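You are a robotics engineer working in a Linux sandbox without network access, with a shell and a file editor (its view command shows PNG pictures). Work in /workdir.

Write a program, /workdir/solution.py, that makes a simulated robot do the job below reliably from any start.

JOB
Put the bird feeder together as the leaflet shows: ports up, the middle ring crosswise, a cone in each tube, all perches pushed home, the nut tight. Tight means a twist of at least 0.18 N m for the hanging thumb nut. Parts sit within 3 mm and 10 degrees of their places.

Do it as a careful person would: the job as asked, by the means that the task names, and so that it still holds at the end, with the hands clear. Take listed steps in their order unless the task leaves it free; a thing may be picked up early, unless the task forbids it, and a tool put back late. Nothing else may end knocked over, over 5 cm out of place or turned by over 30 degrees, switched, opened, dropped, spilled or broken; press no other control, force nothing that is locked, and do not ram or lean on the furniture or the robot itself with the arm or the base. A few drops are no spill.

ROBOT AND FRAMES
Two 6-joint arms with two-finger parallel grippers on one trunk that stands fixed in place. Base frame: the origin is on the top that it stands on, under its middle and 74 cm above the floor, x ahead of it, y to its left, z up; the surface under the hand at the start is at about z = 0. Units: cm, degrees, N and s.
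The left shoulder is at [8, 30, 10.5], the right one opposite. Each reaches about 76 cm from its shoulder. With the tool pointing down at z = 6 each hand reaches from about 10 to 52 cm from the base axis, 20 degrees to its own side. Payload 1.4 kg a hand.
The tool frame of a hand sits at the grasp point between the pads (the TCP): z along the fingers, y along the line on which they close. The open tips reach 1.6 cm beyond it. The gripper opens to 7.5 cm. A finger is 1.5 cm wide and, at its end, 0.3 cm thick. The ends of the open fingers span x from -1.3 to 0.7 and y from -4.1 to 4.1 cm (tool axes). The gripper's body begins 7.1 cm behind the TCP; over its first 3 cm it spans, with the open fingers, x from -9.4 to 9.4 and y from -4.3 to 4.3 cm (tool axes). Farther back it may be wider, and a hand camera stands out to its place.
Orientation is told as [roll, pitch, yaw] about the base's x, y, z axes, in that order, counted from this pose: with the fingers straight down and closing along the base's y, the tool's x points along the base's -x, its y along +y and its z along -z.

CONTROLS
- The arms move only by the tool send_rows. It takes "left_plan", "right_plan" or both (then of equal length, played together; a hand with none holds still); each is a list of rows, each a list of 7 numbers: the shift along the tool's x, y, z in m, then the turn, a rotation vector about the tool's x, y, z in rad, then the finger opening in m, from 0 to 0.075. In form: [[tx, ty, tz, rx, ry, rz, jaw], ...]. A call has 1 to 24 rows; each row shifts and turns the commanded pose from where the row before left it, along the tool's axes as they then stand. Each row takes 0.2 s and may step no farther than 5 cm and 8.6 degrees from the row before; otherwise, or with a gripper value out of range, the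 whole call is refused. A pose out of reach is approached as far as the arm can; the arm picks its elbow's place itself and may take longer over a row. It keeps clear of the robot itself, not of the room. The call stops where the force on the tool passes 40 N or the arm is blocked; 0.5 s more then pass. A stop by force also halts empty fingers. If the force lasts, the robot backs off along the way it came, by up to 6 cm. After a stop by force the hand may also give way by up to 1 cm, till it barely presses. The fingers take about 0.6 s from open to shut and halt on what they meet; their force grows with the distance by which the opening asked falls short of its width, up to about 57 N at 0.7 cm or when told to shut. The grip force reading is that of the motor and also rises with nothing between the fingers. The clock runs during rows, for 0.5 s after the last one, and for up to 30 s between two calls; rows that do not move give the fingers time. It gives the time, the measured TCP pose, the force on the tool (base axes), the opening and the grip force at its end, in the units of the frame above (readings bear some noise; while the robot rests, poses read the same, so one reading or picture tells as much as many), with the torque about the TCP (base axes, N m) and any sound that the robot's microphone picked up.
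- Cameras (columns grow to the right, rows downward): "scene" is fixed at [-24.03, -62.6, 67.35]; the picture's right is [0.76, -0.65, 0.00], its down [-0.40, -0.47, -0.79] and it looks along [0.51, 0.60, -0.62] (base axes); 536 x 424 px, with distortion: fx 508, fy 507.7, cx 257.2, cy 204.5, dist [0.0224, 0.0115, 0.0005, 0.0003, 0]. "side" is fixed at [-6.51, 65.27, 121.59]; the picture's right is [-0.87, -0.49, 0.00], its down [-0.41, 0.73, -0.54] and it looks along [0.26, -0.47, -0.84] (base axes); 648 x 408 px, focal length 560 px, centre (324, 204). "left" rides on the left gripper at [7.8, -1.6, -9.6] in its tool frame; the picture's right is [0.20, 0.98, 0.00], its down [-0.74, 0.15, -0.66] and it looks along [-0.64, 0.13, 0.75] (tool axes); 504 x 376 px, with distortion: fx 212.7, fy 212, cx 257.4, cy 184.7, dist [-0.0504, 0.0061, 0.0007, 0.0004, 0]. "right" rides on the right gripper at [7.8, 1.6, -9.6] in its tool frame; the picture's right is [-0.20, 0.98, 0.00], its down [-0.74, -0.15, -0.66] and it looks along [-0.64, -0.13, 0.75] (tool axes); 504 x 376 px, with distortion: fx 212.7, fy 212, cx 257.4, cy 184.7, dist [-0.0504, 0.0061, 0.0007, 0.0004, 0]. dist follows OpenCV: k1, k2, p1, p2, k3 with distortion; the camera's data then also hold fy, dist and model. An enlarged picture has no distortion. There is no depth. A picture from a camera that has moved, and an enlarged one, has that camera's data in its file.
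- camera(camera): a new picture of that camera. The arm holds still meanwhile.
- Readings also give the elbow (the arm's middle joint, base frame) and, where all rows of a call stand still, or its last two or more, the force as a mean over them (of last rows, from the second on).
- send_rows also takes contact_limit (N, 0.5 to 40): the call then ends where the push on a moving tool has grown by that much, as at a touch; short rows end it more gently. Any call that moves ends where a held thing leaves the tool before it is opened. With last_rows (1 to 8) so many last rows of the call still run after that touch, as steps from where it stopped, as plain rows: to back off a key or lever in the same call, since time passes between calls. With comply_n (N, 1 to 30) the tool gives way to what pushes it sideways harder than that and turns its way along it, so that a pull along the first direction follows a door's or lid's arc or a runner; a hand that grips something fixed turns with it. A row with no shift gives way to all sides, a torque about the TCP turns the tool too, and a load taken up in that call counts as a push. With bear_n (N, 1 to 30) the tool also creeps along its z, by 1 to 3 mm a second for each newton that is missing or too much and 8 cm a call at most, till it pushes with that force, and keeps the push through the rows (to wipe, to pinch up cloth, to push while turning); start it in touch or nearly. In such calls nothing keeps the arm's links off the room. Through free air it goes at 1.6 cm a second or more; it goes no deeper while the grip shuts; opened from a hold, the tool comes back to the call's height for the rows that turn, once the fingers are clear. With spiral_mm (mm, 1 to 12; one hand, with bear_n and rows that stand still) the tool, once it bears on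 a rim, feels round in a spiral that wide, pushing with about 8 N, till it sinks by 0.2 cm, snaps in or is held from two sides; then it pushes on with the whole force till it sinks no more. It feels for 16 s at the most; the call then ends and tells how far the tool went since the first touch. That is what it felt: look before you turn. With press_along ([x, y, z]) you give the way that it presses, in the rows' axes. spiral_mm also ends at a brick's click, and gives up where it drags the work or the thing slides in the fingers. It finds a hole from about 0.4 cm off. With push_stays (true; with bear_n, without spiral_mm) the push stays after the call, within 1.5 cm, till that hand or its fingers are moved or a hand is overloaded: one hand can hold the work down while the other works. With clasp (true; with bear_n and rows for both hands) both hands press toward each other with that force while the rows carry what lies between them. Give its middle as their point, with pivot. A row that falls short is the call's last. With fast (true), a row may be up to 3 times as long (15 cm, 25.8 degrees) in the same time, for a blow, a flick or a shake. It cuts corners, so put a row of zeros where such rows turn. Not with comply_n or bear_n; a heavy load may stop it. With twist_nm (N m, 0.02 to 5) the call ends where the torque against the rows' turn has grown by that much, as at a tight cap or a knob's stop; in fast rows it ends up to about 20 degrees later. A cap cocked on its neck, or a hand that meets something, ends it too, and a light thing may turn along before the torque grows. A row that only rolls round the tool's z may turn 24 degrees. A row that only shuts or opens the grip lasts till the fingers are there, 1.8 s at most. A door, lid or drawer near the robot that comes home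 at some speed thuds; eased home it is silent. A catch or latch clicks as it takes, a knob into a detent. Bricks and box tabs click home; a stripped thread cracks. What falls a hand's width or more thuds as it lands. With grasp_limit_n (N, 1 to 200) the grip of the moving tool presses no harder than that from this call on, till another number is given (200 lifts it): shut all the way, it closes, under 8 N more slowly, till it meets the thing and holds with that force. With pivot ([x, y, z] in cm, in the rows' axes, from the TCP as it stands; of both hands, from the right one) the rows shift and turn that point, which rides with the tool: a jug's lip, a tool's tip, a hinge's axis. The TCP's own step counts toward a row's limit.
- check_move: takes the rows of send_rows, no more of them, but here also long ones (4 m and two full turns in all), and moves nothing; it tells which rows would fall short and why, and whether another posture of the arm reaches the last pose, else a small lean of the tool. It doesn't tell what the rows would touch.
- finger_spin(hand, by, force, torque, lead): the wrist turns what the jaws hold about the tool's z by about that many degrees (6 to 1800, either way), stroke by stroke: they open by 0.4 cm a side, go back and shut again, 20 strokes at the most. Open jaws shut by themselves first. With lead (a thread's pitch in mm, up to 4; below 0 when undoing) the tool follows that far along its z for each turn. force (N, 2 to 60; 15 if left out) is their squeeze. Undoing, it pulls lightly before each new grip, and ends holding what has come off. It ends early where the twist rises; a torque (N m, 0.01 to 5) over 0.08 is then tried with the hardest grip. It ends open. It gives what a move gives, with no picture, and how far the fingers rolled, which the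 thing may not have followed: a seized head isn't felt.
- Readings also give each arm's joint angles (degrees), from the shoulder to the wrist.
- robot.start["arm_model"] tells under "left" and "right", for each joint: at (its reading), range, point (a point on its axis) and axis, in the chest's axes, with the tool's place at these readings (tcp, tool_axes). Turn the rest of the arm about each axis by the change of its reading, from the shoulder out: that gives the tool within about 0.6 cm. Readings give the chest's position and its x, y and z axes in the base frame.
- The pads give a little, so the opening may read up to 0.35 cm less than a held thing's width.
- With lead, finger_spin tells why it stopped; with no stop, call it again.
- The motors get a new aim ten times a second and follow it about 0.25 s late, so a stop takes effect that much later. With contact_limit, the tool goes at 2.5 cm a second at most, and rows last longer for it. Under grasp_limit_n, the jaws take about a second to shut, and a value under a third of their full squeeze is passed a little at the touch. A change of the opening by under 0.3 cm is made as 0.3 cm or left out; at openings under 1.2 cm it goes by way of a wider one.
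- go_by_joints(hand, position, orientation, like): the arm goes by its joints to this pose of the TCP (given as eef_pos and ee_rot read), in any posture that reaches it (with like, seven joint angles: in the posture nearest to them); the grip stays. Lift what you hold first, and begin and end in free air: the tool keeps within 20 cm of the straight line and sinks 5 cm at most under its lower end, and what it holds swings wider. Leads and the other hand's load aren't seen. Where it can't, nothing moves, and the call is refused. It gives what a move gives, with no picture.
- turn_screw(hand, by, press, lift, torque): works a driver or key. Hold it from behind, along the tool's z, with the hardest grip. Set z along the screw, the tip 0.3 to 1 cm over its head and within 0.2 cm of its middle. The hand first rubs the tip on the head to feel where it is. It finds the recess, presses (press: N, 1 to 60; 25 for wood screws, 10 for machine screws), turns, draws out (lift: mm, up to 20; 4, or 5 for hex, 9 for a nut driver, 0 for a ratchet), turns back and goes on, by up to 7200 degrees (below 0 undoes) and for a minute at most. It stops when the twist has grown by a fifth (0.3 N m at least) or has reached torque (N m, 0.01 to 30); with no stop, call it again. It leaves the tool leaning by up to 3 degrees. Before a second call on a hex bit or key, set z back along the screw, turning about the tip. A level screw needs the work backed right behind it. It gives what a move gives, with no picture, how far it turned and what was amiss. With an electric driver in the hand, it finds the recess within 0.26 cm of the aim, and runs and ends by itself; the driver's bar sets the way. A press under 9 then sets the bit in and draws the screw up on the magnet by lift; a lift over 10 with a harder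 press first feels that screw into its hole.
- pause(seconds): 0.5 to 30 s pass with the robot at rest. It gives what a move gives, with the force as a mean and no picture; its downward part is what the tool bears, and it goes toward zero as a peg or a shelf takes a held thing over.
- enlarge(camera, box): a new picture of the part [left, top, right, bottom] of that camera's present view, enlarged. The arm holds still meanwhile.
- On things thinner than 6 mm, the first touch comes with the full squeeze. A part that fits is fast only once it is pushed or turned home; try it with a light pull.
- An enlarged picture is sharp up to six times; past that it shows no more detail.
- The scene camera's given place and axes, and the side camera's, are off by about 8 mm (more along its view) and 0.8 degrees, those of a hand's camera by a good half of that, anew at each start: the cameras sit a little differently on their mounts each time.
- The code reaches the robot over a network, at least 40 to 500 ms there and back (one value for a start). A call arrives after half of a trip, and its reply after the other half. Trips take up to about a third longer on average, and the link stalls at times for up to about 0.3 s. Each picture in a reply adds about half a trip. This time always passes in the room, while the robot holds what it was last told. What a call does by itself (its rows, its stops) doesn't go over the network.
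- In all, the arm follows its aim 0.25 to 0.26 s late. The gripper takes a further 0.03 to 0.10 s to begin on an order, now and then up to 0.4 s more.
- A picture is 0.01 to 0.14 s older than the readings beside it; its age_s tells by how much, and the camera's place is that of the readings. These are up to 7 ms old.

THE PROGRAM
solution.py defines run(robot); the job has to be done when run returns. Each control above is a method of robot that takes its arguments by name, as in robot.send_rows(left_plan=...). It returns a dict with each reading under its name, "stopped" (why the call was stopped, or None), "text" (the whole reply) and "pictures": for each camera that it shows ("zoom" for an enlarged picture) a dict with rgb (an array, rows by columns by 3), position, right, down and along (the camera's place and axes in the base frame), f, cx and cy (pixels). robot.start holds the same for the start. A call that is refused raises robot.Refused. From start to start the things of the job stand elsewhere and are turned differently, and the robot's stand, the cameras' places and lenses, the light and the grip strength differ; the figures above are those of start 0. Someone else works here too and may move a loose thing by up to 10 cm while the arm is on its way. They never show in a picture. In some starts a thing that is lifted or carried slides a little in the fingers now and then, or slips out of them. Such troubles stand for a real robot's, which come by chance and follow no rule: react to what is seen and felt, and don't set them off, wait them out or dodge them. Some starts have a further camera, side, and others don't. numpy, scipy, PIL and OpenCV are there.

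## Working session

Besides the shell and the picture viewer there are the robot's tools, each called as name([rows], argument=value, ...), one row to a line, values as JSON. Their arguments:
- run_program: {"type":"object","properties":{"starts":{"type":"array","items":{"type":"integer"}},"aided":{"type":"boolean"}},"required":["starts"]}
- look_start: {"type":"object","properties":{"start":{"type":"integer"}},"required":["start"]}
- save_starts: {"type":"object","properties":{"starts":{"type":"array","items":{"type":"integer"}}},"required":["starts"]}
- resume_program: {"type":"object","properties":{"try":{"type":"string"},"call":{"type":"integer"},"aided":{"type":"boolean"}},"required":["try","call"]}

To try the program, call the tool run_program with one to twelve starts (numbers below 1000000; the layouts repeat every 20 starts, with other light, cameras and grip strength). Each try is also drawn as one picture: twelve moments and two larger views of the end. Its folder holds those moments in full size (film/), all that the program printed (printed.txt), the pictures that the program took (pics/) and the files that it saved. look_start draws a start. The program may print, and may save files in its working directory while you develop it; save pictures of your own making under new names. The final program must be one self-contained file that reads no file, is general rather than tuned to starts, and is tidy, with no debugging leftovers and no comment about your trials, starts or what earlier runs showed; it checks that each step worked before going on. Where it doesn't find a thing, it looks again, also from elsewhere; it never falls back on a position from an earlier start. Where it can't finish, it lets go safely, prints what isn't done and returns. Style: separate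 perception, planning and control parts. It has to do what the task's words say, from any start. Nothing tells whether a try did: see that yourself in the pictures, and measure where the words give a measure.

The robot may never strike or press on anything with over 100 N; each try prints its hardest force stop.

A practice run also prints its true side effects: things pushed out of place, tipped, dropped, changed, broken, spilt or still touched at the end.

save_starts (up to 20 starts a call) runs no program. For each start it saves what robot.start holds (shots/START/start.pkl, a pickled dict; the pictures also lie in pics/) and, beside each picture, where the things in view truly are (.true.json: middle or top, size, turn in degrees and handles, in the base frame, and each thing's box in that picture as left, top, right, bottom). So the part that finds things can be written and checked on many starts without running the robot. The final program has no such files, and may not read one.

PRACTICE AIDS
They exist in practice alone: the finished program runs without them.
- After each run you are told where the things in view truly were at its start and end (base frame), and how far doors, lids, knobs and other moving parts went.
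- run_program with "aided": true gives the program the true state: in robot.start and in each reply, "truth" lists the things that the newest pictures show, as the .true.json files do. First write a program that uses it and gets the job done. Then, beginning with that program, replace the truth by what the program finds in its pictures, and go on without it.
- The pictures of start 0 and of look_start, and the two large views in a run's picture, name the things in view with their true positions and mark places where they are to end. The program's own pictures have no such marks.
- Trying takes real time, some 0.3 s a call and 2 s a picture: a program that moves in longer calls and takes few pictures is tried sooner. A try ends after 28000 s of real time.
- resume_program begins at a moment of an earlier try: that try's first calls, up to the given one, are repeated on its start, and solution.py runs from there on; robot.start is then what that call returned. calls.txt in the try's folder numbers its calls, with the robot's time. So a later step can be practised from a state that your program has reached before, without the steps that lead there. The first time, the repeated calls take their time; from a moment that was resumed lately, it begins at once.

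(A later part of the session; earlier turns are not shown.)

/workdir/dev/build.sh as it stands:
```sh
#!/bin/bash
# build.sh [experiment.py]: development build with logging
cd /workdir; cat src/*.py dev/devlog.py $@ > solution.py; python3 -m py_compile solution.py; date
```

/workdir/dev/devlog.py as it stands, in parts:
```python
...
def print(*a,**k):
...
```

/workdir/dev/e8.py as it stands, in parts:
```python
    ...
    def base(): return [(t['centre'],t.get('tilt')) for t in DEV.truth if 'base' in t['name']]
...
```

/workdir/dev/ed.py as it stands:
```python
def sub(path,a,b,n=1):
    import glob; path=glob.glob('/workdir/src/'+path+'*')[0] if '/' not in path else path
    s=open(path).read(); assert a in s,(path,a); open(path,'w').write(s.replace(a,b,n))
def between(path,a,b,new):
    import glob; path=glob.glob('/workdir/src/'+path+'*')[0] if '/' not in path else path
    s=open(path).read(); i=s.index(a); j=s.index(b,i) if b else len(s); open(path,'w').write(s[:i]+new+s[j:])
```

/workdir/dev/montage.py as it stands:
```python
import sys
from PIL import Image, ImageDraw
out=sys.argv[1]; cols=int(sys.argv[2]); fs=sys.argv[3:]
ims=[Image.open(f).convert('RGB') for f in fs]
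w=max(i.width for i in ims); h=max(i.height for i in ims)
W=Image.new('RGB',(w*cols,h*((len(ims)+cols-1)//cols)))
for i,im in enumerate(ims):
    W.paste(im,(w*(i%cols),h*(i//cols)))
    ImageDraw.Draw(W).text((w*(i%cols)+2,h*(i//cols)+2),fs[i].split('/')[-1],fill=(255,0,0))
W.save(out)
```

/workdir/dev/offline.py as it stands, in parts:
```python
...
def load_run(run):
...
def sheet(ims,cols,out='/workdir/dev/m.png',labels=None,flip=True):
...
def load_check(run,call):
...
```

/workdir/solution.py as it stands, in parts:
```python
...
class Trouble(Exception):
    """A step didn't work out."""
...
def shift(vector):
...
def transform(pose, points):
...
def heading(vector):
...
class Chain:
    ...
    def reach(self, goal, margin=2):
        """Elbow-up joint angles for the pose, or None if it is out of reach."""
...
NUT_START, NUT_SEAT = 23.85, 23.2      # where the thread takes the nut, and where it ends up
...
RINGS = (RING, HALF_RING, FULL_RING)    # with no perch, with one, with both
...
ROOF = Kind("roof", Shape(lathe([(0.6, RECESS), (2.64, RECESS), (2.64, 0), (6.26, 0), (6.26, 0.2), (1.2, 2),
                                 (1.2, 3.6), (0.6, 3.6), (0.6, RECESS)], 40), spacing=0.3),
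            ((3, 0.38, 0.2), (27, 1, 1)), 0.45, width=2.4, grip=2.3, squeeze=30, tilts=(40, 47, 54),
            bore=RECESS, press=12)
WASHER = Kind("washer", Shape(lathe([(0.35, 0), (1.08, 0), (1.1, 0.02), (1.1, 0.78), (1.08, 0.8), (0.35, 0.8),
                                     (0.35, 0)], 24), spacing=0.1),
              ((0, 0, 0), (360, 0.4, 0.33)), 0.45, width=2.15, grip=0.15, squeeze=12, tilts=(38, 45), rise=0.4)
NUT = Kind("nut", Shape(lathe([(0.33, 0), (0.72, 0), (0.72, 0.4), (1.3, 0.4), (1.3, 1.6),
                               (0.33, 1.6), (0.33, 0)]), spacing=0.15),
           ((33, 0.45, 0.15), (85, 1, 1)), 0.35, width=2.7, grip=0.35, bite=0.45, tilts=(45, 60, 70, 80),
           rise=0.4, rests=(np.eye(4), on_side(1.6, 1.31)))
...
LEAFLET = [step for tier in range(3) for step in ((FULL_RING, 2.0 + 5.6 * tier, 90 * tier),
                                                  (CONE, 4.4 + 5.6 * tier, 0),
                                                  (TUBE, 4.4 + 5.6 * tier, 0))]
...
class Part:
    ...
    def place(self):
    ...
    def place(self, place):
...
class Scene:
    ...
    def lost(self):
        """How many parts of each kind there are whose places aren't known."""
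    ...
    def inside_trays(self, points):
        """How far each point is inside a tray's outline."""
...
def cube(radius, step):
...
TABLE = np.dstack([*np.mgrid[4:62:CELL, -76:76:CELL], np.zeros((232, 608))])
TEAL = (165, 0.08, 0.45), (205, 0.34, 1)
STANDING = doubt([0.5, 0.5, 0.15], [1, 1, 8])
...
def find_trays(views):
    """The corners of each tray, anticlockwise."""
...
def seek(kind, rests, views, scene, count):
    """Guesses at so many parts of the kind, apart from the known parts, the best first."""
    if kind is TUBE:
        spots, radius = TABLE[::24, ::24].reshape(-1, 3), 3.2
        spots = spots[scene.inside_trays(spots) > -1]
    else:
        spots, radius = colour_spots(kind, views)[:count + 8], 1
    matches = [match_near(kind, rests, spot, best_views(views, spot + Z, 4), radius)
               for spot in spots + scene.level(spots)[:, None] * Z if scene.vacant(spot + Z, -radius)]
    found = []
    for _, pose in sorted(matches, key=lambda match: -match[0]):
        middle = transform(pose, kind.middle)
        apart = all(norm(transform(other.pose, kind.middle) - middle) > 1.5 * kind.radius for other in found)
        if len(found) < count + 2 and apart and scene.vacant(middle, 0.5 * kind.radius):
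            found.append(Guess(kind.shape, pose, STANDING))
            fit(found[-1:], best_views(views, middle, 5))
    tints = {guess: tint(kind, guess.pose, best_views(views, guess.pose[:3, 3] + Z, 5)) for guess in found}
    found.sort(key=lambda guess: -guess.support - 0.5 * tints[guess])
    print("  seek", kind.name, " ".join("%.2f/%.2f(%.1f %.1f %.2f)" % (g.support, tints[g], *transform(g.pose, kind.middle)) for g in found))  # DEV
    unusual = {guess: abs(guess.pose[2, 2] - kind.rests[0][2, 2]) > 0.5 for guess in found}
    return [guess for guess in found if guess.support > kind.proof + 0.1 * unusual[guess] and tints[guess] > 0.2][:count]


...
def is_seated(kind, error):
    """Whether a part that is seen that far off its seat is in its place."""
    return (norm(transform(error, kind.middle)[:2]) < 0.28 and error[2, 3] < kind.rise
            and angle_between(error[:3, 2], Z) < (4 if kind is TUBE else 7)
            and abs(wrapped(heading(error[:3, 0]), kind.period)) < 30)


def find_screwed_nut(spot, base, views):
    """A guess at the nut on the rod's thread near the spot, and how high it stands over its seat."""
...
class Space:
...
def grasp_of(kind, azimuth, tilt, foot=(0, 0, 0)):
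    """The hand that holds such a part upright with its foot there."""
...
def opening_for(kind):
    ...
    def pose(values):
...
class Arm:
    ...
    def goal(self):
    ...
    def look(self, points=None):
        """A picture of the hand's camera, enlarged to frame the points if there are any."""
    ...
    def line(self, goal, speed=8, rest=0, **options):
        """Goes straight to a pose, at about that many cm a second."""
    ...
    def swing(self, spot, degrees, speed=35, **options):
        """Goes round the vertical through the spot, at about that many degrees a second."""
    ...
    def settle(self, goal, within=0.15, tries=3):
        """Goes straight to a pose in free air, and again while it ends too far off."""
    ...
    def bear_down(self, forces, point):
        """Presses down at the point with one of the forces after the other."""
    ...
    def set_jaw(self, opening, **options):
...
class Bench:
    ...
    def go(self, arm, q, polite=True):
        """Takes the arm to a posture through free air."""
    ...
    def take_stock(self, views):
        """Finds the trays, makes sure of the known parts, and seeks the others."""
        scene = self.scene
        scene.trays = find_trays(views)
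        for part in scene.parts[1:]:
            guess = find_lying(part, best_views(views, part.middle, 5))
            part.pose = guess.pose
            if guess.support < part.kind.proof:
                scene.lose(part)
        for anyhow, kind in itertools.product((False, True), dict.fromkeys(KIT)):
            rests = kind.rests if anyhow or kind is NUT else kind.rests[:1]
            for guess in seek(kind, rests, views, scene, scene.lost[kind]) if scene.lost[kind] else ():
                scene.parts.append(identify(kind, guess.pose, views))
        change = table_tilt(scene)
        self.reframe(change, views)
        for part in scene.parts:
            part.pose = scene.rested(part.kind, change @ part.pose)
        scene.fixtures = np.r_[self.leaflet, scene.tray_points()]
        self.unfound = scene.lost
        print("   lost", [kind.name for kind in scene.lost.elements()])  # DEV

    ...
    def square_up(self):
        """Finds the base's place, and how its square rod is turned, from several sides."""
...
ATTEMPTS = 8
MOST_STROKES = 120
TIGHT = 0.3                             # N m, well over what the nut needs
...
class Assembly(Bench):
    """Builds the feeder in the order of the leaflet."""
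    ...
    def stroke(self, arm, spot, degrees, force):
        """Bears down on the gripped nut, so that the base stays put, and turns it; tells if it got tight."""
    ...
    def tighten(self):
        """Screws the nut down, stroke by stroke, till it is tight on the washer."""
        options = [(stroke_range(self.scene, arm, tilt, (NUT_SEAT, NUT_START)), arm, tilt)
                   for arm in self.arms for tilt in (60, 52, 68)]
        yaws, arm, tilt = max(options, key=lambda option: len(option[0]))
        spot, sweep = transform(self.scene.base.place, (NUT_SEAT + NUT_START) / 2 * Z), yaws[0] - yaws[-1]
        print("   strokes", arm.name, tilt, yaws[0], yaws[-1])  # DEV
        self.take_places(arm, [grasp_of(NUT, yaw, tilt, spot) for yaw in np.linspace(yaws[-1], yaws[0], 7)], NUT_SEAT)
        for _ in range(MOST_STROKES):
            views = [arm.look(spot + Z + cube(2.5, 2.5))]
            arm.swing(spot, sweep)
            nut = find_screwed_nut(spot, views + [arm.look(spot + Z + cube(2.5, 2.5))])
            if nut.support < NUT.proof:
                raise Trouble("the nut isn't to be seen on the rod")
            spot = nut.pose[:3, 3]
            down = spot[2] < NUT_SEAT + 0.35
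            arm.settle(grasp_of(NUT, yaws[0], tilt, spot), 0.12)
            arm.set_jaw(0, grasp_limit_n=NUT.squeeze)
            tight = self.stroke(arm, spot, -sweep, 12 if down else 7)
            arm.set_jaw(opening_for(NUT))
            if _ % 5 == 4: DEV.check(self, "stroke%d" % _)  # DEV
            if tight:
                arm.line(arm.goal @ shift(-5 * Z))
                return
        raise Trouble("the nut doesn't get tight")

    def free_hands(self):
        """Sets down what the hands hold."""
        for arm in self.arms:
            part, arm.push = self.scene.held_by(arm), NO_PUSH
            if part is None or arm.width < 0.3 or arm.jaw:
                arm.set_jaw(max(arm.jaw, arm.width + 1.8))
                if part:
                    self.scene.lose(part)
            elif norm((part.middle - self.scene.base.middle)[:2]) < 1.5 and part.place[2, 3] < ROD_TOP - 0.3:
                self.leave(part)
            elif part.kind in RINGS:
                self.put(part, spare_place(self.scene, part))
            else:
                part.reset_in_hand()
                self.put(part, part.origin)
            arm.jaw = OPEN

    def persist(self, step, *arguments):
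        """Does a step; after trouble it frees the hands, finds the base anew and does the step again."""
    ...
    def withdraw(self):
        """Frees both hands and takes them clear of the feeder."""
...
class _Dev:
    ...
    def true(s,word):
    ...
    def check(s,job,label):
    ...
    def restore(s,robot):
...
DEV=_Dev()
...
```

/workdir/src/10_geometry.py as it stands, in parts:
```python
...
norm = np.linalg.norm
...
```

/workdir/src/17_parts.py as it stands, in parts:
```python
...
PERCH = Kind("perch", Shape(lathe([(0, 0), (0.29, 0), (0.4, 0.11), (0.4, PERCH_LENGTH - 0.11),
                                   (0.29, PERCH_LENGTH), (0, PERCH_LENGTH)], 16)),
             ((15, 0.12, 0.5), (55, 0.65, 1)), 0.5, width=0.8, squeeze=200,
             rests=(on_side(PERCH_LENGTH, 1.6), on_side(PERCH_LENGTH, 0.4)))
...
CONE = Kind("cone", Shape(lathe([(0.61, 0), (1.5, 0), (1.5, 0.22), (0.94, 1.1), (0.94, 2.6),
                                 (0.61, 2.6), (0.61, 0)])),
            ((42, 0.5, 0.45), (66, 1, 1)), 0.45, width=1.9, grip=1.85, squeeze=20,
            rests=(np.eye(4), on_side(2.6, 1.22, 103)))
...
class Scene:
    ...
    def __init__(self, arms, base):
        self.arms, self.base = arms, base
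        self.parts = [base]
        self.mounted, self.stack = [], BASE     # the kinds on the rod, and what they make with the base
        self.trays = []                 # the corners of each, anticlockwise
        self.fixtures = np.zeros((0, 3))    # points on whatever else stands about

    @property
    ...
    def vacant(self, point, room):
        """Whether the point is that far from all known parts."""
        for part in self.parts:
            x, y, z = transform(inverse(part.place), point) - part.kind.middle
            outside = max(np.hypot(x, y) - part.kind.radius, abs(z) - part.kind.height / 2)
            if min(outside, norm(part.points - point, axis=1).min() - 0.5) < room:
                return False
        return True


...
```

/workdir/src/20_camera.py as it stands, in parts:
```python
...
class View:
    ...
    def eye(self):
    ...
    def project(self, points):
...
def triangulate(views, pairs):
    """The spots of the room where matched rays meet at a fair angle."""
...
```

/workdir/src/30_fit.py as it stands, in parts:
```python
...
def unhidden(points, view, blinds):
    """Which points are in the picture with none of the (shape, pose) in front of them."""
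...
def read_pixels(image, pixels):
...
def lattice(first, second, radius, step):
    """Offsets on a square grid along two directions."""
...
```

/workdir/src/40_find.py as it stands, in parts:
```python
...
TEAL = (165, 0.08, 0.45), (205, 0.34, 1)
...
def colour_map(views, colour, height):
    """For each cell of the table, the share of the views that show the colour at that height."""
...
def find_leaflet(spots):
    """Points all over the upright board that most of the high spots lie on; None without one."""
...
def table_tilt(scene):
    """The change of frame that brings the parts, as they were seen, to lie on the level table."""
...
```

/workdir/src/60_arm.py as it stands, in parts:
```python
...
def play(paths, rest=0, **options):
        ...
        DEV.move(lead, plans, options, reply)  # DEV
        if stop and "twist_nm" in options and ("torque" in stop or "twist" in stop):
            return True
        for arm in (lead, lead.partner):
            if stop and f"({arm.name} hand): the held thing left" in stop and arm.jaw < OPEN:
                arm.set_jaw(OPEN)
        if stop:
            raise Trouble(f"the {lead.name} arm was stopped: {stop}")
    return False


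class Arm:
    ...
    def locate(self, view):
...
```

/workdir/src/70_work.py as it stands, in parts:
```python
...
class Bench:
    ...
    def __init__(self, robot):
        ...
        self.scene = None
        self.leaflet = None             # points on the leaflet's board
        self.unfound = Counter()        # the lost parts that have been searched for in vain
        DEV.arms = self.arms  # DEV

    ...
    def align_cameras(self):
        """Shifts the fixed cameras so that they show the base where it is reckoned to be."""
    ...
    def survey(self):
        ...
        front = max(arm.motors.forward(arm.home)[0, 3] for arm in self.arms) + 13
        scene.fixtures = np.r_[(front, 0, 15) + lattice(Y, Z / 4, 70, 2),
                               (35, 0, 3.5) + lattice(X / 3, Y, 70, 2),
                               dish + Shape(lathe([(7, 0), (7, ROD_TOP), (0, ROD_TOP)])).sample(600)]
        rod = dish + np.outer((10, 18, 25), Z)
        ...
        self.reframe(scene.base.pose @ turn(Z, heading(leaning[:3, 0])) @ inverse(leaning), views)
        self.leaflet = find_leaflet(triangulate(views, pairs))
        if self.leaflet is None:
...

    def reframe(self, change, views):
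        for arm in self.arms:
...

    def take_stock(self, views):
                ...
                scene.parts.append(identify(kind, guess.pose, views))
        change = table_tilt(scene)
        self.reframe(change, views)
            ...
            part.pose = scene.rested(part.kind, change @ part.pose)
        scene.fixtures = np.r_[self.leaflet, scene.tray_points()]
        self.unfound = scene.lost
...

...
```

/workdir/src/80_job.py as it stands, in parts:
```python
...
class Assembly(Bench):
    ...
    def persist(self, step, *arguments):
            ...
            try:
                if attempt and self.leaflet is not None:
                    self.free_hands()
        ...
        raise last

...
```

```bash
cd /workdir/dev; python3 montage.py m.png 3 ../runs/025_start48/film/00_0s.png ../runs/025_start53/film/0[07]*.png; sed -n 236,295p ../runs/025_start53/dev.txt | cut -c1-170; python3 mv.py 025_start53 955 972 | cut -c1-200
```

```text
== call 902 trouble t=1356 real 2456
   held perch [ 0.   -0.   -0.01  0.04  0.02 -0.21] 0.88/0.47 0.67
   climb lookout [0.7  0.7  0.69 0.7 ] [  4.  -2.  -4. -12.  45.  15.  -3.  28.]
   climb lookout [0.7 0.7 0.7 0.7] [ -0.   2.   6.  16.  43.  16. -14.  26.]
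   climb lookout [0.7 0.7 0.7 0.7] [-2.  2. -8. -1. 49. -5. 37. 30.]
   climb lookout [0.7 0.7 0.7 0.7] [ 4.  1. -2. 27. 60. 11. -1. 28.]
   stack [ 0.13  0.06  0.13  0.36  0.13 -0.17] 0.55
   yaw [30.95 21.99  0.13] 0.55 []
   lying ring [-0.12  0.06  0.06  0.04 -0.07  1.42] 0.61/0.46
   held ring [ 0.14  0.08 -0.13 -0.69 -0.09 -0.43] 0.58/0.50 5.66
   lying perch [-0.07 -0.06  0.03 -0.03  0.   -0.18] 0.96/0.86
   held perch [-0.03 -0.02 -0.21 -0.33  1.56  0.09] 0.89/0.44 0.67
   climb meeting [-0.01 -0.01  0.75 -0.  ] [ 42. -12.  12.  48.  87. -73.   7.]
   climb sidestep [1.61 1.61 1.55 1.54] [ 0. -0. -0. -0.  0. -0.]
   held ring [-0.   -0.    0.02  0.22  0.48  0.14] 0.57/0.30 5.63
      relate [ 0.   -0.24  0.12] 1.01 [0.76 0.54] [-0.01 -0.01 -0.12 -0.66 -0.22  0.17]
   rel [-0.38 -0.29  1.88] [-1.13 -0.02]
      relate [-0.12 -0.36  0.36] 1.13 [0.76 0.6 ] [-0.01 -0.02 -0.06 -0.12 -0.01  0.07]
   rel [-0.58 -0.41  1.05] [-2.46 -1.94]
      relate [-0.12 -0.36  0.36] 1.17 [0.68 0.6 ] [-0.01 -0.01  0.03  0.29 -0.26  0.02]
   rel [-0.68 -0.24  0.86] [-0.98 -0.8 ]
      relate [-0.12 -0.36  0.48] 1.22 [0.71 0.61] [-0.01  0.   -0.01 -0.16 -0.16  0.06]
   rel [-0.71 -0.16  0.81] [-1.11 -0.22]
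      relate [-0.12 -0.48  0.48] 1.21 [0.68 0.55] [ 0.   -0.01  0.05  0.52  0.04 -0.05]
   rel [-0.68 -0.03  0.79] [0.54 1.  ]
      relate [-0.12 -0.48  0.6 ] 1.19 [0.66 0.59] [ 0.   -0.03  0.08  1.12 -0.12 -0.06]
   rel [-0.72 -0.09  0.78] [-0.05 -0.79]
      relate [-0.24 -0.36 -0.12] 1.1 [0.53 0.57] [ 0.   -0.01  0.07  0.68 -0.09 -0.05]
   rel [ 0.11 -0.06  0.86] [0.21 0.15]
      relate [-0.24 -0.48  0.  ] 1.11 [0.57 0.43] [ 0.    0.   -0.01  0.18  0.   -0.01]
   rel [ 0.02  0.34 -0.03] [1.08 0.72]
      relate [-0.24 -0.12  0.  ] 1.03 [0.68 0.42] [ 0.01 -0.02  0.09  1.34  0.48 -0.11]
   rel [ 0.08  0.25 -0.05] [3.42 2.99]
      relate [-0.24 -0.48  0.  ] 1.0 [0.55 0.46] [-0.   -0.    0.01  0.14 -0.03 -0.01]
   rel [0.02 0.41 0.08] [-0.81 -2.73]
      relate [-0.24 -0.12  0.  ] 0.98 [0.58 0.51] [ 0.   -0.02  0.09  0.76 -0.51 -0.02]
   rel [0.14 0.25 0.1 ] [ 1.12 -1.03]
      relate [-0.24 -0.24 -0.12] 1.03 [0.65 0.43] [-0.    0.   -0.01  0.02  0.03 -0.01]
   rel [ 0.13  0.3  -0.05] [0.95 1.73]
      relate [-0.24  0.36  0.24] 1.04 [0.65 0.44] [-0.01 -0.    0.06  0.42 -0.34 -0.  ]
   rel [-0.08  0.21  0.02] [2.33 3.4 ]
      relate [-0.24 -0.12  0.  ] 1.04 [0.55 0.46] [-0.    0.   -0.03 -0.08 -0.02  0.02]
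   rel [0.17 0.37 0.08] [-0.32 -1.74]
!! 1049 a perch didn't find its socket
== call 1049 trouble t=1576 real 2855
   climb spare_place [1.45 1.62 1.62 1.54] [ 46.  17. 350.]
   held ring [ 0.1   0.   -0.    0.01 -2.67 -4.71] 0.58/0.43 5.62
   held perch [-0.03  0.01 -0.05  0.05  0.68  0.22] 0.85/0.48 0.67
   climb lookout [0.7  0.46 0.69 0.7 ] [ -3.   4.   1. -36.  31. -19.  27.  24.]
   climb lookout [0.69 0.38 0.49 0.7 ] [ 0. -5.  0. 35. 43. 25. 13. 27.]
   climb lookout [0.7  0.69 0.66 0.67] [-2. -0.  3. 20. 81. 22. 33. 27.]
   climb lookout [0.7 0.7 0.7 0.7] [ 2. -3. -2. 22. 72. -1.  8. 29.]
   stack [ 0.03  0.12  0.12  0.54  0.2  -0.02] 0.54
   yaw [30.98 22.11  0.12] 0.54 []
   lying ring [ 0.05  0.05  0.05  0.02 -0.09 -0.66] 0.64/0.41
   [1117] left stopped in row 4 (left hand): the held thing left the tool; the commanded pose is now the measured one
!! 1119 the left arm was stopped: stopped in row 4 (left hand): the held thing left the tool; the commanded pose is now the measured one
== call 1119 trouble t=1695 real 3042
   climb lookout [0.7  0.45 0.54 0.7 ] [  6.  -8.  -1. -13.  42.  16.  -8.  29.]
   climb lookout [0.7  0.7  0.67 0.7 ] [ 6.  6. -1. 28. 50.  1. 40. 25.]
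955 r 1437 [ 24.5 -16.3   7.4] e [-0.1 -0.1 -0.  -0.1  0.4 -0.2] F [-4. -3. -0.] w 7.46
957 r 1439 [ 24.6 -16.2   7.5] e [ 0.   0.1  0.  -0.   0.1  0.3] F [ 0. -2. -0.] w 2.61
958 r 1440 [ 24.5 -16.3   3. ] e [-0.1  0.   0.   0.  -0.1 -0.1] F [ 0. -1.  2.] w 2.61
959 r 1442 [ 24.6 -16.3   3. ] e [-0.  -0.  -0.   0.  -0.2 -0.1] F [-0.  0.  2.] w 0.67
960 r 1444 [ 24.6 -16.3   7.5] e [ 0.   0.   0.  -0.4  0.5  0.3] F [-1.  1. -2.] w 0.67
962 l 1446 [46.2 16.7  6.6] e [-0.  -0.  -0.1 -0.2  0.2  0.2] F [ 6. -2. -0.] w 5.63
963 r 1452 [ 30.8 -12.1  16.2] e [-0.1  0.   0.3 -0.   0.3 -0. ] F [1. 3. 1.] w 0.67
964 r 1454 [ 33.7 -10.6  28.8] e [ 0.1  0.2  0.2 -0.1  0.5  0. ] F [-1. -4. -4.] w 0.67
966 l 1483 [48.7 11.1  6.5] e [-0.2 -0.1 -0.2  0.1  0.2  0.2] F [ 6. -3.  1.] w 5.63
968 l 1486 [51.2  3.6  8.1] e [-0.   0.1 -0.3  0.4  0.6  0.1] F [ 6. -4. -1.] w 5.63
969 l 1488 [53.4 -2.   8.6] e [-0.   0.3 -0.5  1.4  0.8 -0. ] F [ 5. -4. -1.] w 5.63
970 l 1490 [52.7 -3.5  9.7] e [-0.   0.  -0.4  0.7  0.6 -0. ] F [ 4. -3. -2.] w 5.63
971 l 1491 [50.2 -3.  11.3] e [ 0.   0.1 -0.5  0.7  0.7 -0.1] F [1. 0. 0.] w 5.63
972 l 1493 [ 42.3 -12.2  11.7] e [-0.1  0.1 -0.2  0.6  0.4  0.1] F [-1.  2. -0.] w 5.63
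```

View /workdir/dev/m.png

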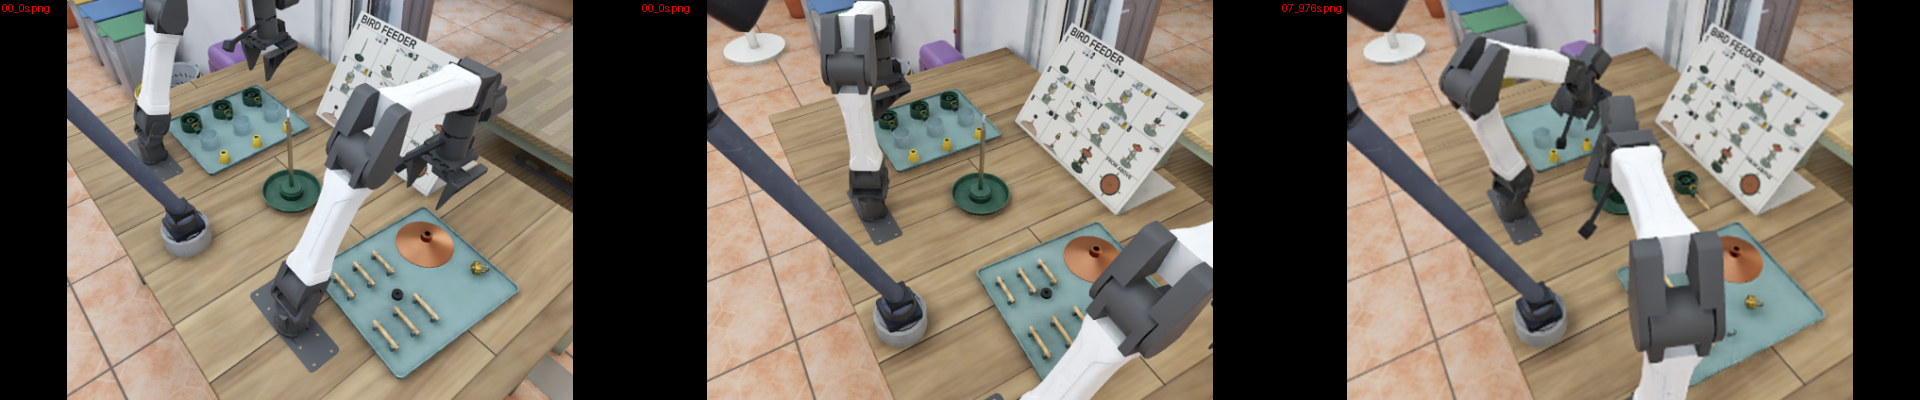

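```bash
cd /workdir/dev; cat > t46.py <<'E'
from offline import *
ims=[]
for s in sys.argv[1:]:
    L=load_run('025_start'+s); V=L['views']; c=min(c for c,(l,_) in L['checks'].items() if l=='step1')
    vs=[v for v in V if v.h!='fixed' and v.focal[0]<260 and v.call<=c and v.call>8]
    job=load_check('025_start'+s,c)
    for v in vs: [a for a in job.arms if a.name==v.hand][0].locate(v)
    m=colour_map(vs,TEAL,0.8); ims.append(np.uint8(255*np.dstack([m]*3)))
    out=[]
    for kind,d in ((CONE,(5,3,0)),(PERCH,(2.5,0,0))):
        P=np.array([p.middle*(1,1,0)+d+0.4*Z for p in job.scene.parts if p.kind is kind])
        H=np.concatenate([read_pixels(v.hsv,v.project(P)[None])[0][unhidden(P,v,v.blinds)] for v in vs]); out.append(np.percentile(H,[20,50,80],axis=0).T.ravel())
    print(s,*out)
sheet(ims,3,labels=sys.argv[1:])
E
python3 t46.py 40 41 44 46 47 48 49 50 51 53 54 55
```

```text
40 [173.49 182.99 184.51   0.16   0.19   0.21   0.57   0.61   0.64] [171.78 175.17 182.63   0.14   0.16   0.19   0.52   0.56   0.62]
41 [183.15 185.64 186.9    0.16   0.18   0.2    0.63   0.68   0.75] [177.11 185.19 186.75   0.16   0.19   0.2    0.57   0.67   0.75]
44 [173.89 176.32 179.84   0.14   0.15   0.16   0.6    0.64   0.68] [173.12 176.93 179.44   0.14   0.15   0.16   0.54   0.59   0.64]
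46 [172.69 177.83 179.9    0.15   0.2    0.21   0.54   0.6    0.69] [171.39 174.34 176.43   0.15   0.16   0.18   0.55   0.62   0.68]
47 [170.65 173.28 174.57   0.16   0.17   0.18   0.68   0.73   0.79] [168.7  174.58 176.73   0.16   0.18   0.19   0.67   0.71   0.74]
48 [159.16 187.13 188.04   0.13   0.23   0.25   0.56   0.61   0.68] [161.3  164.19 188.06   0.13   0.15   0.23   0.54   0.61   0.64]
49 [186.51 189.05 190.17   0.16   0.24   0.26   0.65   0.71   0.79] [186.26 188.21 190.33   0.18   0.19   0.25   0.59   0.67   0.73]
50 [178.85 190.29 191.42   0.14   0.23   0.25   0.63   0.67   0.72] [177.02 179.87 190.35   0.14   0.16   0.21   0.63   0.66   0.7 ]
51 [185.82 187.74 188.51   0.18   0.2    0.21   0.73   0.78   0.83] [185.91 187.65 188.88   0.19   0.2    0.21   0.62   0.73   0.76]
53 [181.73 183.61 185.01   0.18   0.2    0.22   0.66   0.73   0.78] [180.81 183.11 184.71   0.18   0.22   0.23   0.59   0.63   0.69]
54 [184.44 185.61 186.61   0.15   0.16   0.17   0.62   0.66   0.7 ] [183.02 185.13 186.56   0.14   0.15   0.16   0.58   0.62   0.65]
55 [186.91 187.96 191.91   0.16   0.22   0.23   0.56   0.61   0.64] [187.17 188.79 190.99   0.16   0.17   0.19   0.52   0.56   0.6 ]
```

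View /workdir/dev/m.png

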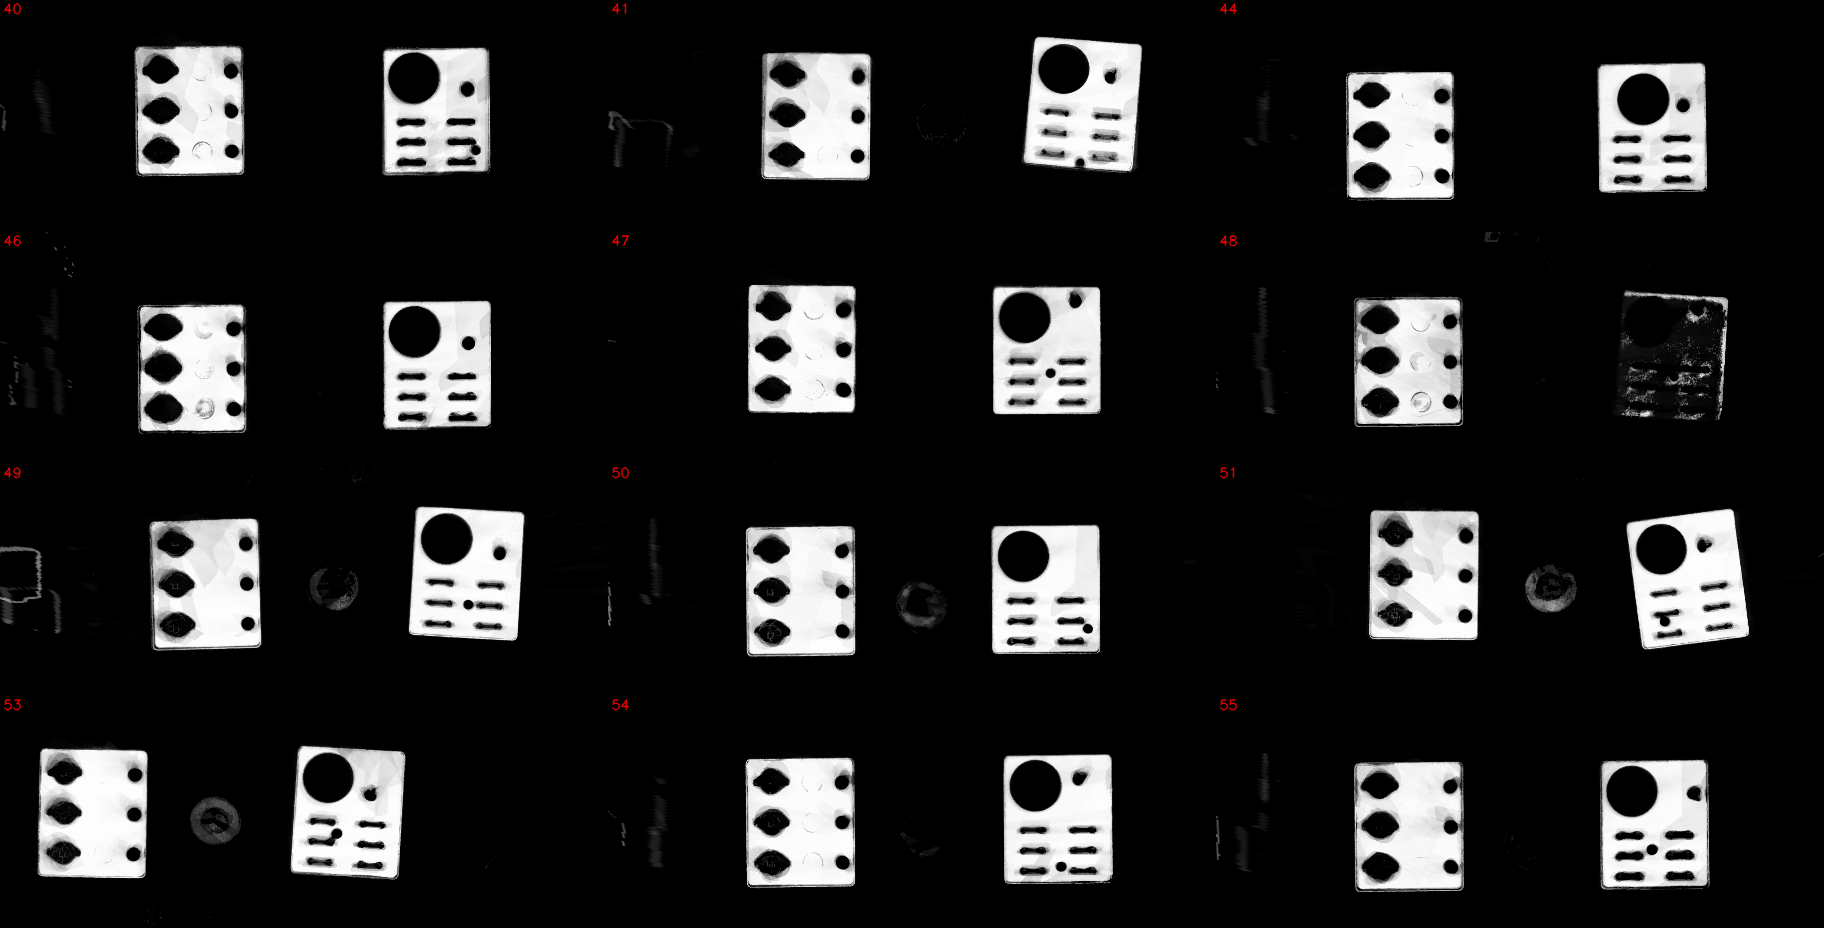

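```bash
cd /workdir/dev; cat > /tmp/ed2.py <<'E'
from ed import *
sub('40','TEAL = (165, 0.08, 0.45), (205, 0.34, 1)','TEAL = (135, 0.07, 0.45), (212, 0.38, 1)')
sub('70','''        scene.trays = find_trays(views)
''','''        scene.trays = max(find_trays(views), scene.trays, key=len)
''')
sub('40','''        spots = spots[scene.inside_trays(spots) > -1]
''','''        spots = spots[scene.inside_trays(spots) > (-1 if len(rests) == 1 else -20)]
''')
between('80','        for _ in range(MOST_STROKES):','    def free_hands','''        stops = 0
        for _ in range(MOST_STROKES):
            views = [arm.look(spot + cube(2.5, 2.5))]
            arm.swing(spot, yaws[0] - heading(arm.goal[:3, 2]))
            nut, gap = find_screwed_nut(spot, self.scene.base, views + [arm.look(spot + cube(2.5, 2.5))])
            if nut.support < NUT.proof:
                raise Trouble("the nut isn't to be seen on the rod")
            spot, down = nut.pose[:3, 3], gap < 0.3
            arm.settle(grasp_of(NUT, yaws[0], tilt, spot), 0.12)
            arm.set_jaw(0, grasp_limit_n=40)
            stops = stops + 1 if self.stroke(arm, spot, yaws[-1] - yaws[0], 12 if down else 7) else 0
            arm.set_jaw(opening_for(NUT))
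            if _ % 5 == 4: DEV.check(self, "stroke%d" % _)  # DEV
            if stops > 1:
                DEV.nut = arm, spot, yaws, tilt  # DEV
                arm.line(arm.goal @ shift(-5 * Z))
                if not down:
                    raise Trouble("the nut sticks above the washer")
                return
        raise Trouble("the nut doesn't get tight")

''')
sub('80','''        spot, sweep = transform(self.scene.base.place, (NUT_SEAT + NUT_START) / 2 * Z), yaws[0] - yaws[-1]
''','''        spot = transform(self.scene.base.place, (NUT_SEAT + NUT_START) / 2 * Z)
''')
sub('80','MOST_STROKES = 120','MOST_STROKES = 45')
sub('40','''    """Whether a part that is seen that far off its seat is in its place."""
''','''    """Whether a part that is seen that far off its seat is in its place."""
    if kind in (ROOF, WASHER, NUT) and error[2, 3] < 0.8: return True  # DEV
''')
E
PYTHONPATH=. python3 /tmp/ed2.py; cat > main.py <<'E'
def probe(b):
    arm,spot,yaws,tilt=DEV.nut; tool=grasp_of(NUT,yaws[len(yaws)//3],tilt,spot)
    b.go(arm,arm.chain.reach(tool@shift(-5*Z))); arm.settle(tool); arm.set_jaw(0,grasp_limit_n=40); arm.bear_down((5,12),spot+Z)
    for k in range(14):
        print('   probe',2*k,round(heading(arm.place[:3,2]),1),arm.force,arm.torque,[(t["centre"],t["yaw"],t["tilt"]) for t in DEV.true("base")]); arm.swing(spot,-2)
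    arm.bear_down((5,0),spot+Z); arm.set_jaw(opening_for(NUT)); arm.line(arm.goal@shift(-5*Z))
def main(robot):
    global ATTEMPTS
    b=DEV.restore(robot); again=b is not None and getattr(b,'label','').startswith('trouble')
    if b is None: b=Assembly(robot); b.step=0
    steps=[(b.survey,),(b.square_up,)]+[(b.mount,*s) for s in LEAFLET]+[(b.tighten,)]
    if again and b.leaflet is not None: b.persist(lambda:(b.free_hands(),b.square_up()))
    try:
        while b.step<min(len(steps),globals().get('LAST',99)):
            ATTEMPTS=2 if b.step==14 else 5
            b.persist(*steps[b.step]); b.step+=1; DEV.check(b,'step%d'%b.step)
        if b.step==15 and int(abs(b.arms[0].offsets[0])*1e6)%2: probe(b)
    except Trouble as t: print('!! GAVE UP',t)
    b.withdraw(); print('END step',b.step)
E
cd ..; dev/build.sh dev/main.py; python3 -m pyflakes solution.py 2>/dev/null | head; cd dev; ONLY=825,860,794 python3 t42.py ring,cone,tube 1 49 54; cat > t47.py <<'E'
"offline take_stock on a stored search"
from offline import *
import sol
run,chk,call=sys.argv[1],int(sys.argv[2]),int(sys.argv[3])
L=load_run(run); job=load_check(run,chk); sc=job.scene; sc.mounted=[k for k,_,_ in LEAFLET[:job.step-2]]
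sc.parts=[p for p in sc.parts if p.carrier is None]
vs=[v for v in L['views'] if v.h!='fixed' and v.focal[0]<260 and chk+25<v.call<=call]
print({k.name:n for k,n in sc.lost.items()}); t=time.time(); job.take_stock(vs); print(time.time()-t,[RINGS.index(p.kind) for p in sc.parts if p.kind in RINGS])
E
grep "== call" ../runs/025_start4[01]/dev.txt | head -30 | cut -c 12-60 | tr '\n' ' '
```

```text
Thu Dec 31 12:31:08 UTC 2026
49 825 ring 25 [0.51 0.74] [0.5  0.67] err [-0.02 -0.02  0.35] 1.1s
54 794 ring 25 [0.61 0.67] [0.6 0.6] err [ 0.04  0.09 -0.  ] 1.1s
54 860 cone 25 [0.75 0.75] [0.74 0.67] err [ 0.07 -0.07  0.3 ] 0.8s
_start40/dev.txt:== call 154 step1 t=142 real 449 _start40/dev.txt:== call 188 step2 t=201 real 534 _start40/dev.txt:== call 210 trouble t=242 real 6 _start40/dev.txt:== call 454 trouble t=550 real 1 _start40/dev.txt:== call 778 step3 t=989 real 194 _start40/dev.txt:== call 831 step4 t=1047 real 20 _start40/dev.txt:== call 960 trouble t=1160 real  _start40/dev.txt:== call 1073 trouble t=1250 real _start40/dev.txt:== call 1171 trouble t=1342 real _start40/dev.txt:== call 1222 trouble t=1386 real _start40/dev.txt:== call 1270 trouble t=1432 real _start40/dev.txt:== call 1386 trouble t=1530 real _start41/dev.txt:== call 151 step1 t=187 real 439 _start41/dev.txt:== call 183 step2 t=251 real 517 _start41/dev.txt:== call 276 trouble t=434 real 9 _start41/dev.txt:== call 456 trouble t=721 real 1 _start41/dev.txt:== call 641 trouble t=1000 real  _start41/dev.txt:== call 931 step3 t=1428 real 24 _start41/dev.txt:== call 963 trouble t=1471 real  _start41/dev.txt:== call 1060 step4 t=1591 real 2 _start41/dev.txt:== call 1076 trouble t=1628 real _start41/dev.txt:== call 1312 trouble t=1940 real _start41/dev.txt:== call 1392 trouble t=2027 real _start41/dev.txt:==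 call 1506 trouble t=2147 real _start41/dev.txt:== call 1552 step5 t=2192 real 3 _start41/dev.txt:== call 1622 trouble t=2288 real _start41/dev.txt:== call 1776 trouble t=2487 real _start41/dev.txt:== call 1841 trouble t=2590 real _start41/dev.txt:== call 2025 trouble t=2833 real _start41/dev.txt:== call 2346 trouble t=3256 real 
```

```bash
cd /workdir/dev; python3 t47.py 025_start40 454 643 | grep -v "lying" | cut -c1-200; python3 t47.py 025_start41 456 621 | cut -c1-120; cd ..
```

```text
{'ring': 1, 'perch': 2}
  seek ring 0.59/0.69(42.5 7.2 1.70)
   perch? 0.51 0.55
   perch? 0.1 0.62
  seek perch 0.89/0.83(26.4 -39.5 1.83) 0.63/0.27(56.5 8.5 1.06) 0.58/0.13(56.1 -1.0 1.55)
level [0.35 0.21] -0.28 [ 0.1  -0.09  0.05  0.07 -0.03  0.06 -0.21 -0.01 -0.13 -0.19  0.07  0.09  0.02 -0.02 -0.05 -0.03  0.2   0.1 ]
   lost []
9.785829544067383 [0, 0, 1]
{'ring': 1, 'perch': 2}
   lying roof [ 0.08 -0.07 -0.04 -0.08  0.69  0.52] 0.81/0.88
   lying ring [-0.01 -0.03 -0.07  0.07  0.1  -0.25] 0.54/0.91
   lying ring [ 0.03  0.01  0.16 -0.11  0.08  0.28] 0.62/0.56
   lying cone [ 0.1   0.04 -0.04 -0.02  0.15  0.11] 0.76/0.50
   lying cone [-0.01  0.1  -0.29 -0.06  0.18  0.39] 0.75/0.57
   lying cone [ 0.13  0.01 -0.18 -0.02  0.24 -0.05] 0.77/0.51
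   lying perch [-0.54 -0.23  0.44 -0.01  0.01  0.3 ] 0.83/0.70
   lying perch [ 0.3   0.03  0.51 -0.02  0.02  0.11] 0.85/0.68
   lying perch [-0.39 -0.09  0.58 -0.03  0.02 -0.02] 0.83/0.73
   lying perch [ 0.43 -0.21  0.54 -0.12  0.03  0.26] 0.85/0.74
   lying nut [-0.02  0.    0.38 -0.08 -0.09 -1.83] 0.58/0.55
   lying washer [-0.18 -0.01  0.49  0.05  0.02 -2.86] 0.73/0.83
   lying tube [ 0.02  0.04 -0.04  0.28  0.11 -1.84] 0.51/1.00
   lying tube [ 0.13  0.14  0.08 -0.52 -0.02  3.31] 0.51/1.00
   lying tube [ 0.16  0.04 -0.39  0.02  0.12 -1.21] 0.24/1.00
  seek ring 0.58/0.91(41.6 25.3 1.74)
   perch? 0.1 0.0
   perch? 0.0 0.0
  seek perch 0.85/0.71(27.4 -48.4 2.37) 0.47/0.72(56.7 6.9 1.51) 0.27/0.42(7.9 -40.6 1.46) 0.22/0.21(31.4 12.1 2.13)
  seek tube 0.45/1.00(43.6 19.4 2.27) 0.21/1.00(50.8 -32.3 2.35) 0.18/1.00(21.7 -51.9 2.36)
  seek perch 0.63/0.15(56.9 6.0 0.25)
level [-0.73 -0.42] 0.49 [-0.14 -0.24  0.09 -0.04 -0.14 -0.13 -0.15  0.01  0.19  0.13  0.15  0.08 -0.03  0.04  0.05  0.0
   lost ['perch']
13.011927604675293 [0, 0, 0]
```

```bash
cd /workdir/dev; cat > /tmp/ed3.py <<'E'
from ed import *
sub('17','''        """Whether the point is that far from all known parts."""
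''','''        """Whether the point is that far from all known parts, and not under the leaflet."""
''')
sub('17','''                return False
        return True
''','''                return False
        return norm((self.leaflet - point)[:, :2], axis=1).min() > room + 1.5
''')
sub('17','''        self.fixtures = np.zeros((0, 3))    # points on whatever else stands about
''','''        self.leaflet = None             # points on its board, once that is found
        self.fixtures = None            # points on all that stands about and is no part
''')
sub('17','(55, 0.65, 1)), 0.5, width=0.8','(55, 0.65, 1)), 0.58, width=0.8')
sub('70','''        self.leaflet = None             # points on the leaflet's board
''','''        self.surveyed = False
''')
between('70','        self.leaflet = find_leaflet','    def reframe','''        board = find_leaflet(triangulate(views, pairs))
        scene.leaflet = wall if board is None else board
        self.take_stock(views)
        self.align_cameras()
        self.surveyed = True

''')
sub('70','''        scene.fixtures = np.r_[(front, 0, 15) + lattice(Y, Z / 4, 70, 2),
                               (35, 0, 3.5) + lattice(X / 3, Y, 70, 2),
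''','''        wall = (front, 0, 15) + lattice(Y, Z / 4, 70, 2)
        scene.fixtures = np.r_[wall, (35, 0, 3.5) + lattice(X / 3, Y, 70, 2),
''')
sub('70','change = table_tilt(scene)','change = np.eye(4) if self.surveyed else table_tilt(scene)')
sub('70','np.r_[self.leaflet,','np.r_[scene.leaflet,')
sub('80','self.leaflet is not None','self.surveyed')
sub('/workdir/dev/main.py','b.leaflet is not None','b.surveyed')
E
PYTHONPATH=. python3 /tmp/ed3.py; cd ..; dev/build.sh dev/main.py; grep -n "leaflet" src/*.py | cut -c1-120; grep -h "^level" runs/025*/dev.txt | cut -c1-25 | tr '\n' ' '
```

```text
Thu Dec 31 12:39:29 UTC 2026
src/17_parts.py:121:# The leaflet: what goes on the rod, the height of its foot there, and how it is turned.
src/17_parts.py:182:        self.leaflet = None             # points on its board, once that is found
src/17_parts.py:233:        """Whether the point is that far from all known parts, and not under the leaflet."""
src/17_parts.py:239:        return norm((self.leaflet - point)[:, :2], axis=1).min() > room + 1.5
src/40_find.py:148:def find_leaflet(spots):
src/40_find.py:164:    print("leaflet", len(spots), len(best), foot, up, left, right)  # DEV
src/70_work.py:149:        board = find_leaflet(triangulate(views, pairs))
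src/70_work.py:150:        scene.leaflet = wall if board is None else board
src/70_work.py:179:        scene.fixtures = np.r_[scene.leaflet, scene.tray_points()]
src/80_job.py:14:    """Builds the feeder in the order of the leaflet."""
level [-0.67  0.35] 0.35  level [0.02 0.36] -0.1 [  level [0.38 0.13] -0.27 [ level [ 0.03 -0.44] -0.25 level [-0.59 -0.18] 0.2 [ level [-0.42 -0.38] 0.26  level [-0.34 -0.11] 0.22  level [-0.14 -0.08] 0.08  level [-0.31 -0.  ] 0.12  level [-0.11 -0.01] 0.08  level [-0.1  -0.02] -0.03 level [-0.6  -0.25] 0.22  level [0.14 0.08] -0.05 [ level [0.16 0.04] -0.13 [ level [-0.11 -0.1 ] 0.03  level [0.01 0.04] 0.0 [-0 level [ 0.22 -0.05] -0.13 level [-0.2  0.1] 0.14 [- level [ 0.05 -0.08] -0.06 level [-0.14  0.03] 0.07  level [-0.56 -0.19] 0.25  level [-0.07  0.01] 0.04  level [0.32 0.09] -0.19 [ level [0.23 0.03] -0.08 [ level [0.02 0.08] 0.01 [- level [ 0.18 -0.01] -0.06 level [-0.03  0.02] -0.01 level [0.22 0.03] -0.1 [- level [-0.06  0.06] 0.07  level [-0.11  0.42] 0.08  level [0.05 0.27] -0.02 [ level [-0.22 -0.08] 0.04  level [-0.02 -0.07] 0.01  level [ 0.12 -0.01] -0.06 level [0.07 0.08] -0.04 [ level [-0.08  0.01] -0.01 level [-0.01  0.03] -0.02 level [0.16 0.15] -0.19 [ level [ 0.3  -0.31] -0.06 level [-0.26 -0.13] 0.1 [ level [ 0.09 -0.06] -0.03 level [ 0.05 -0.02] -0.01 level [-0.02 -0.15] -0.1  level [-0.03 -0.16] -0.04 
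```

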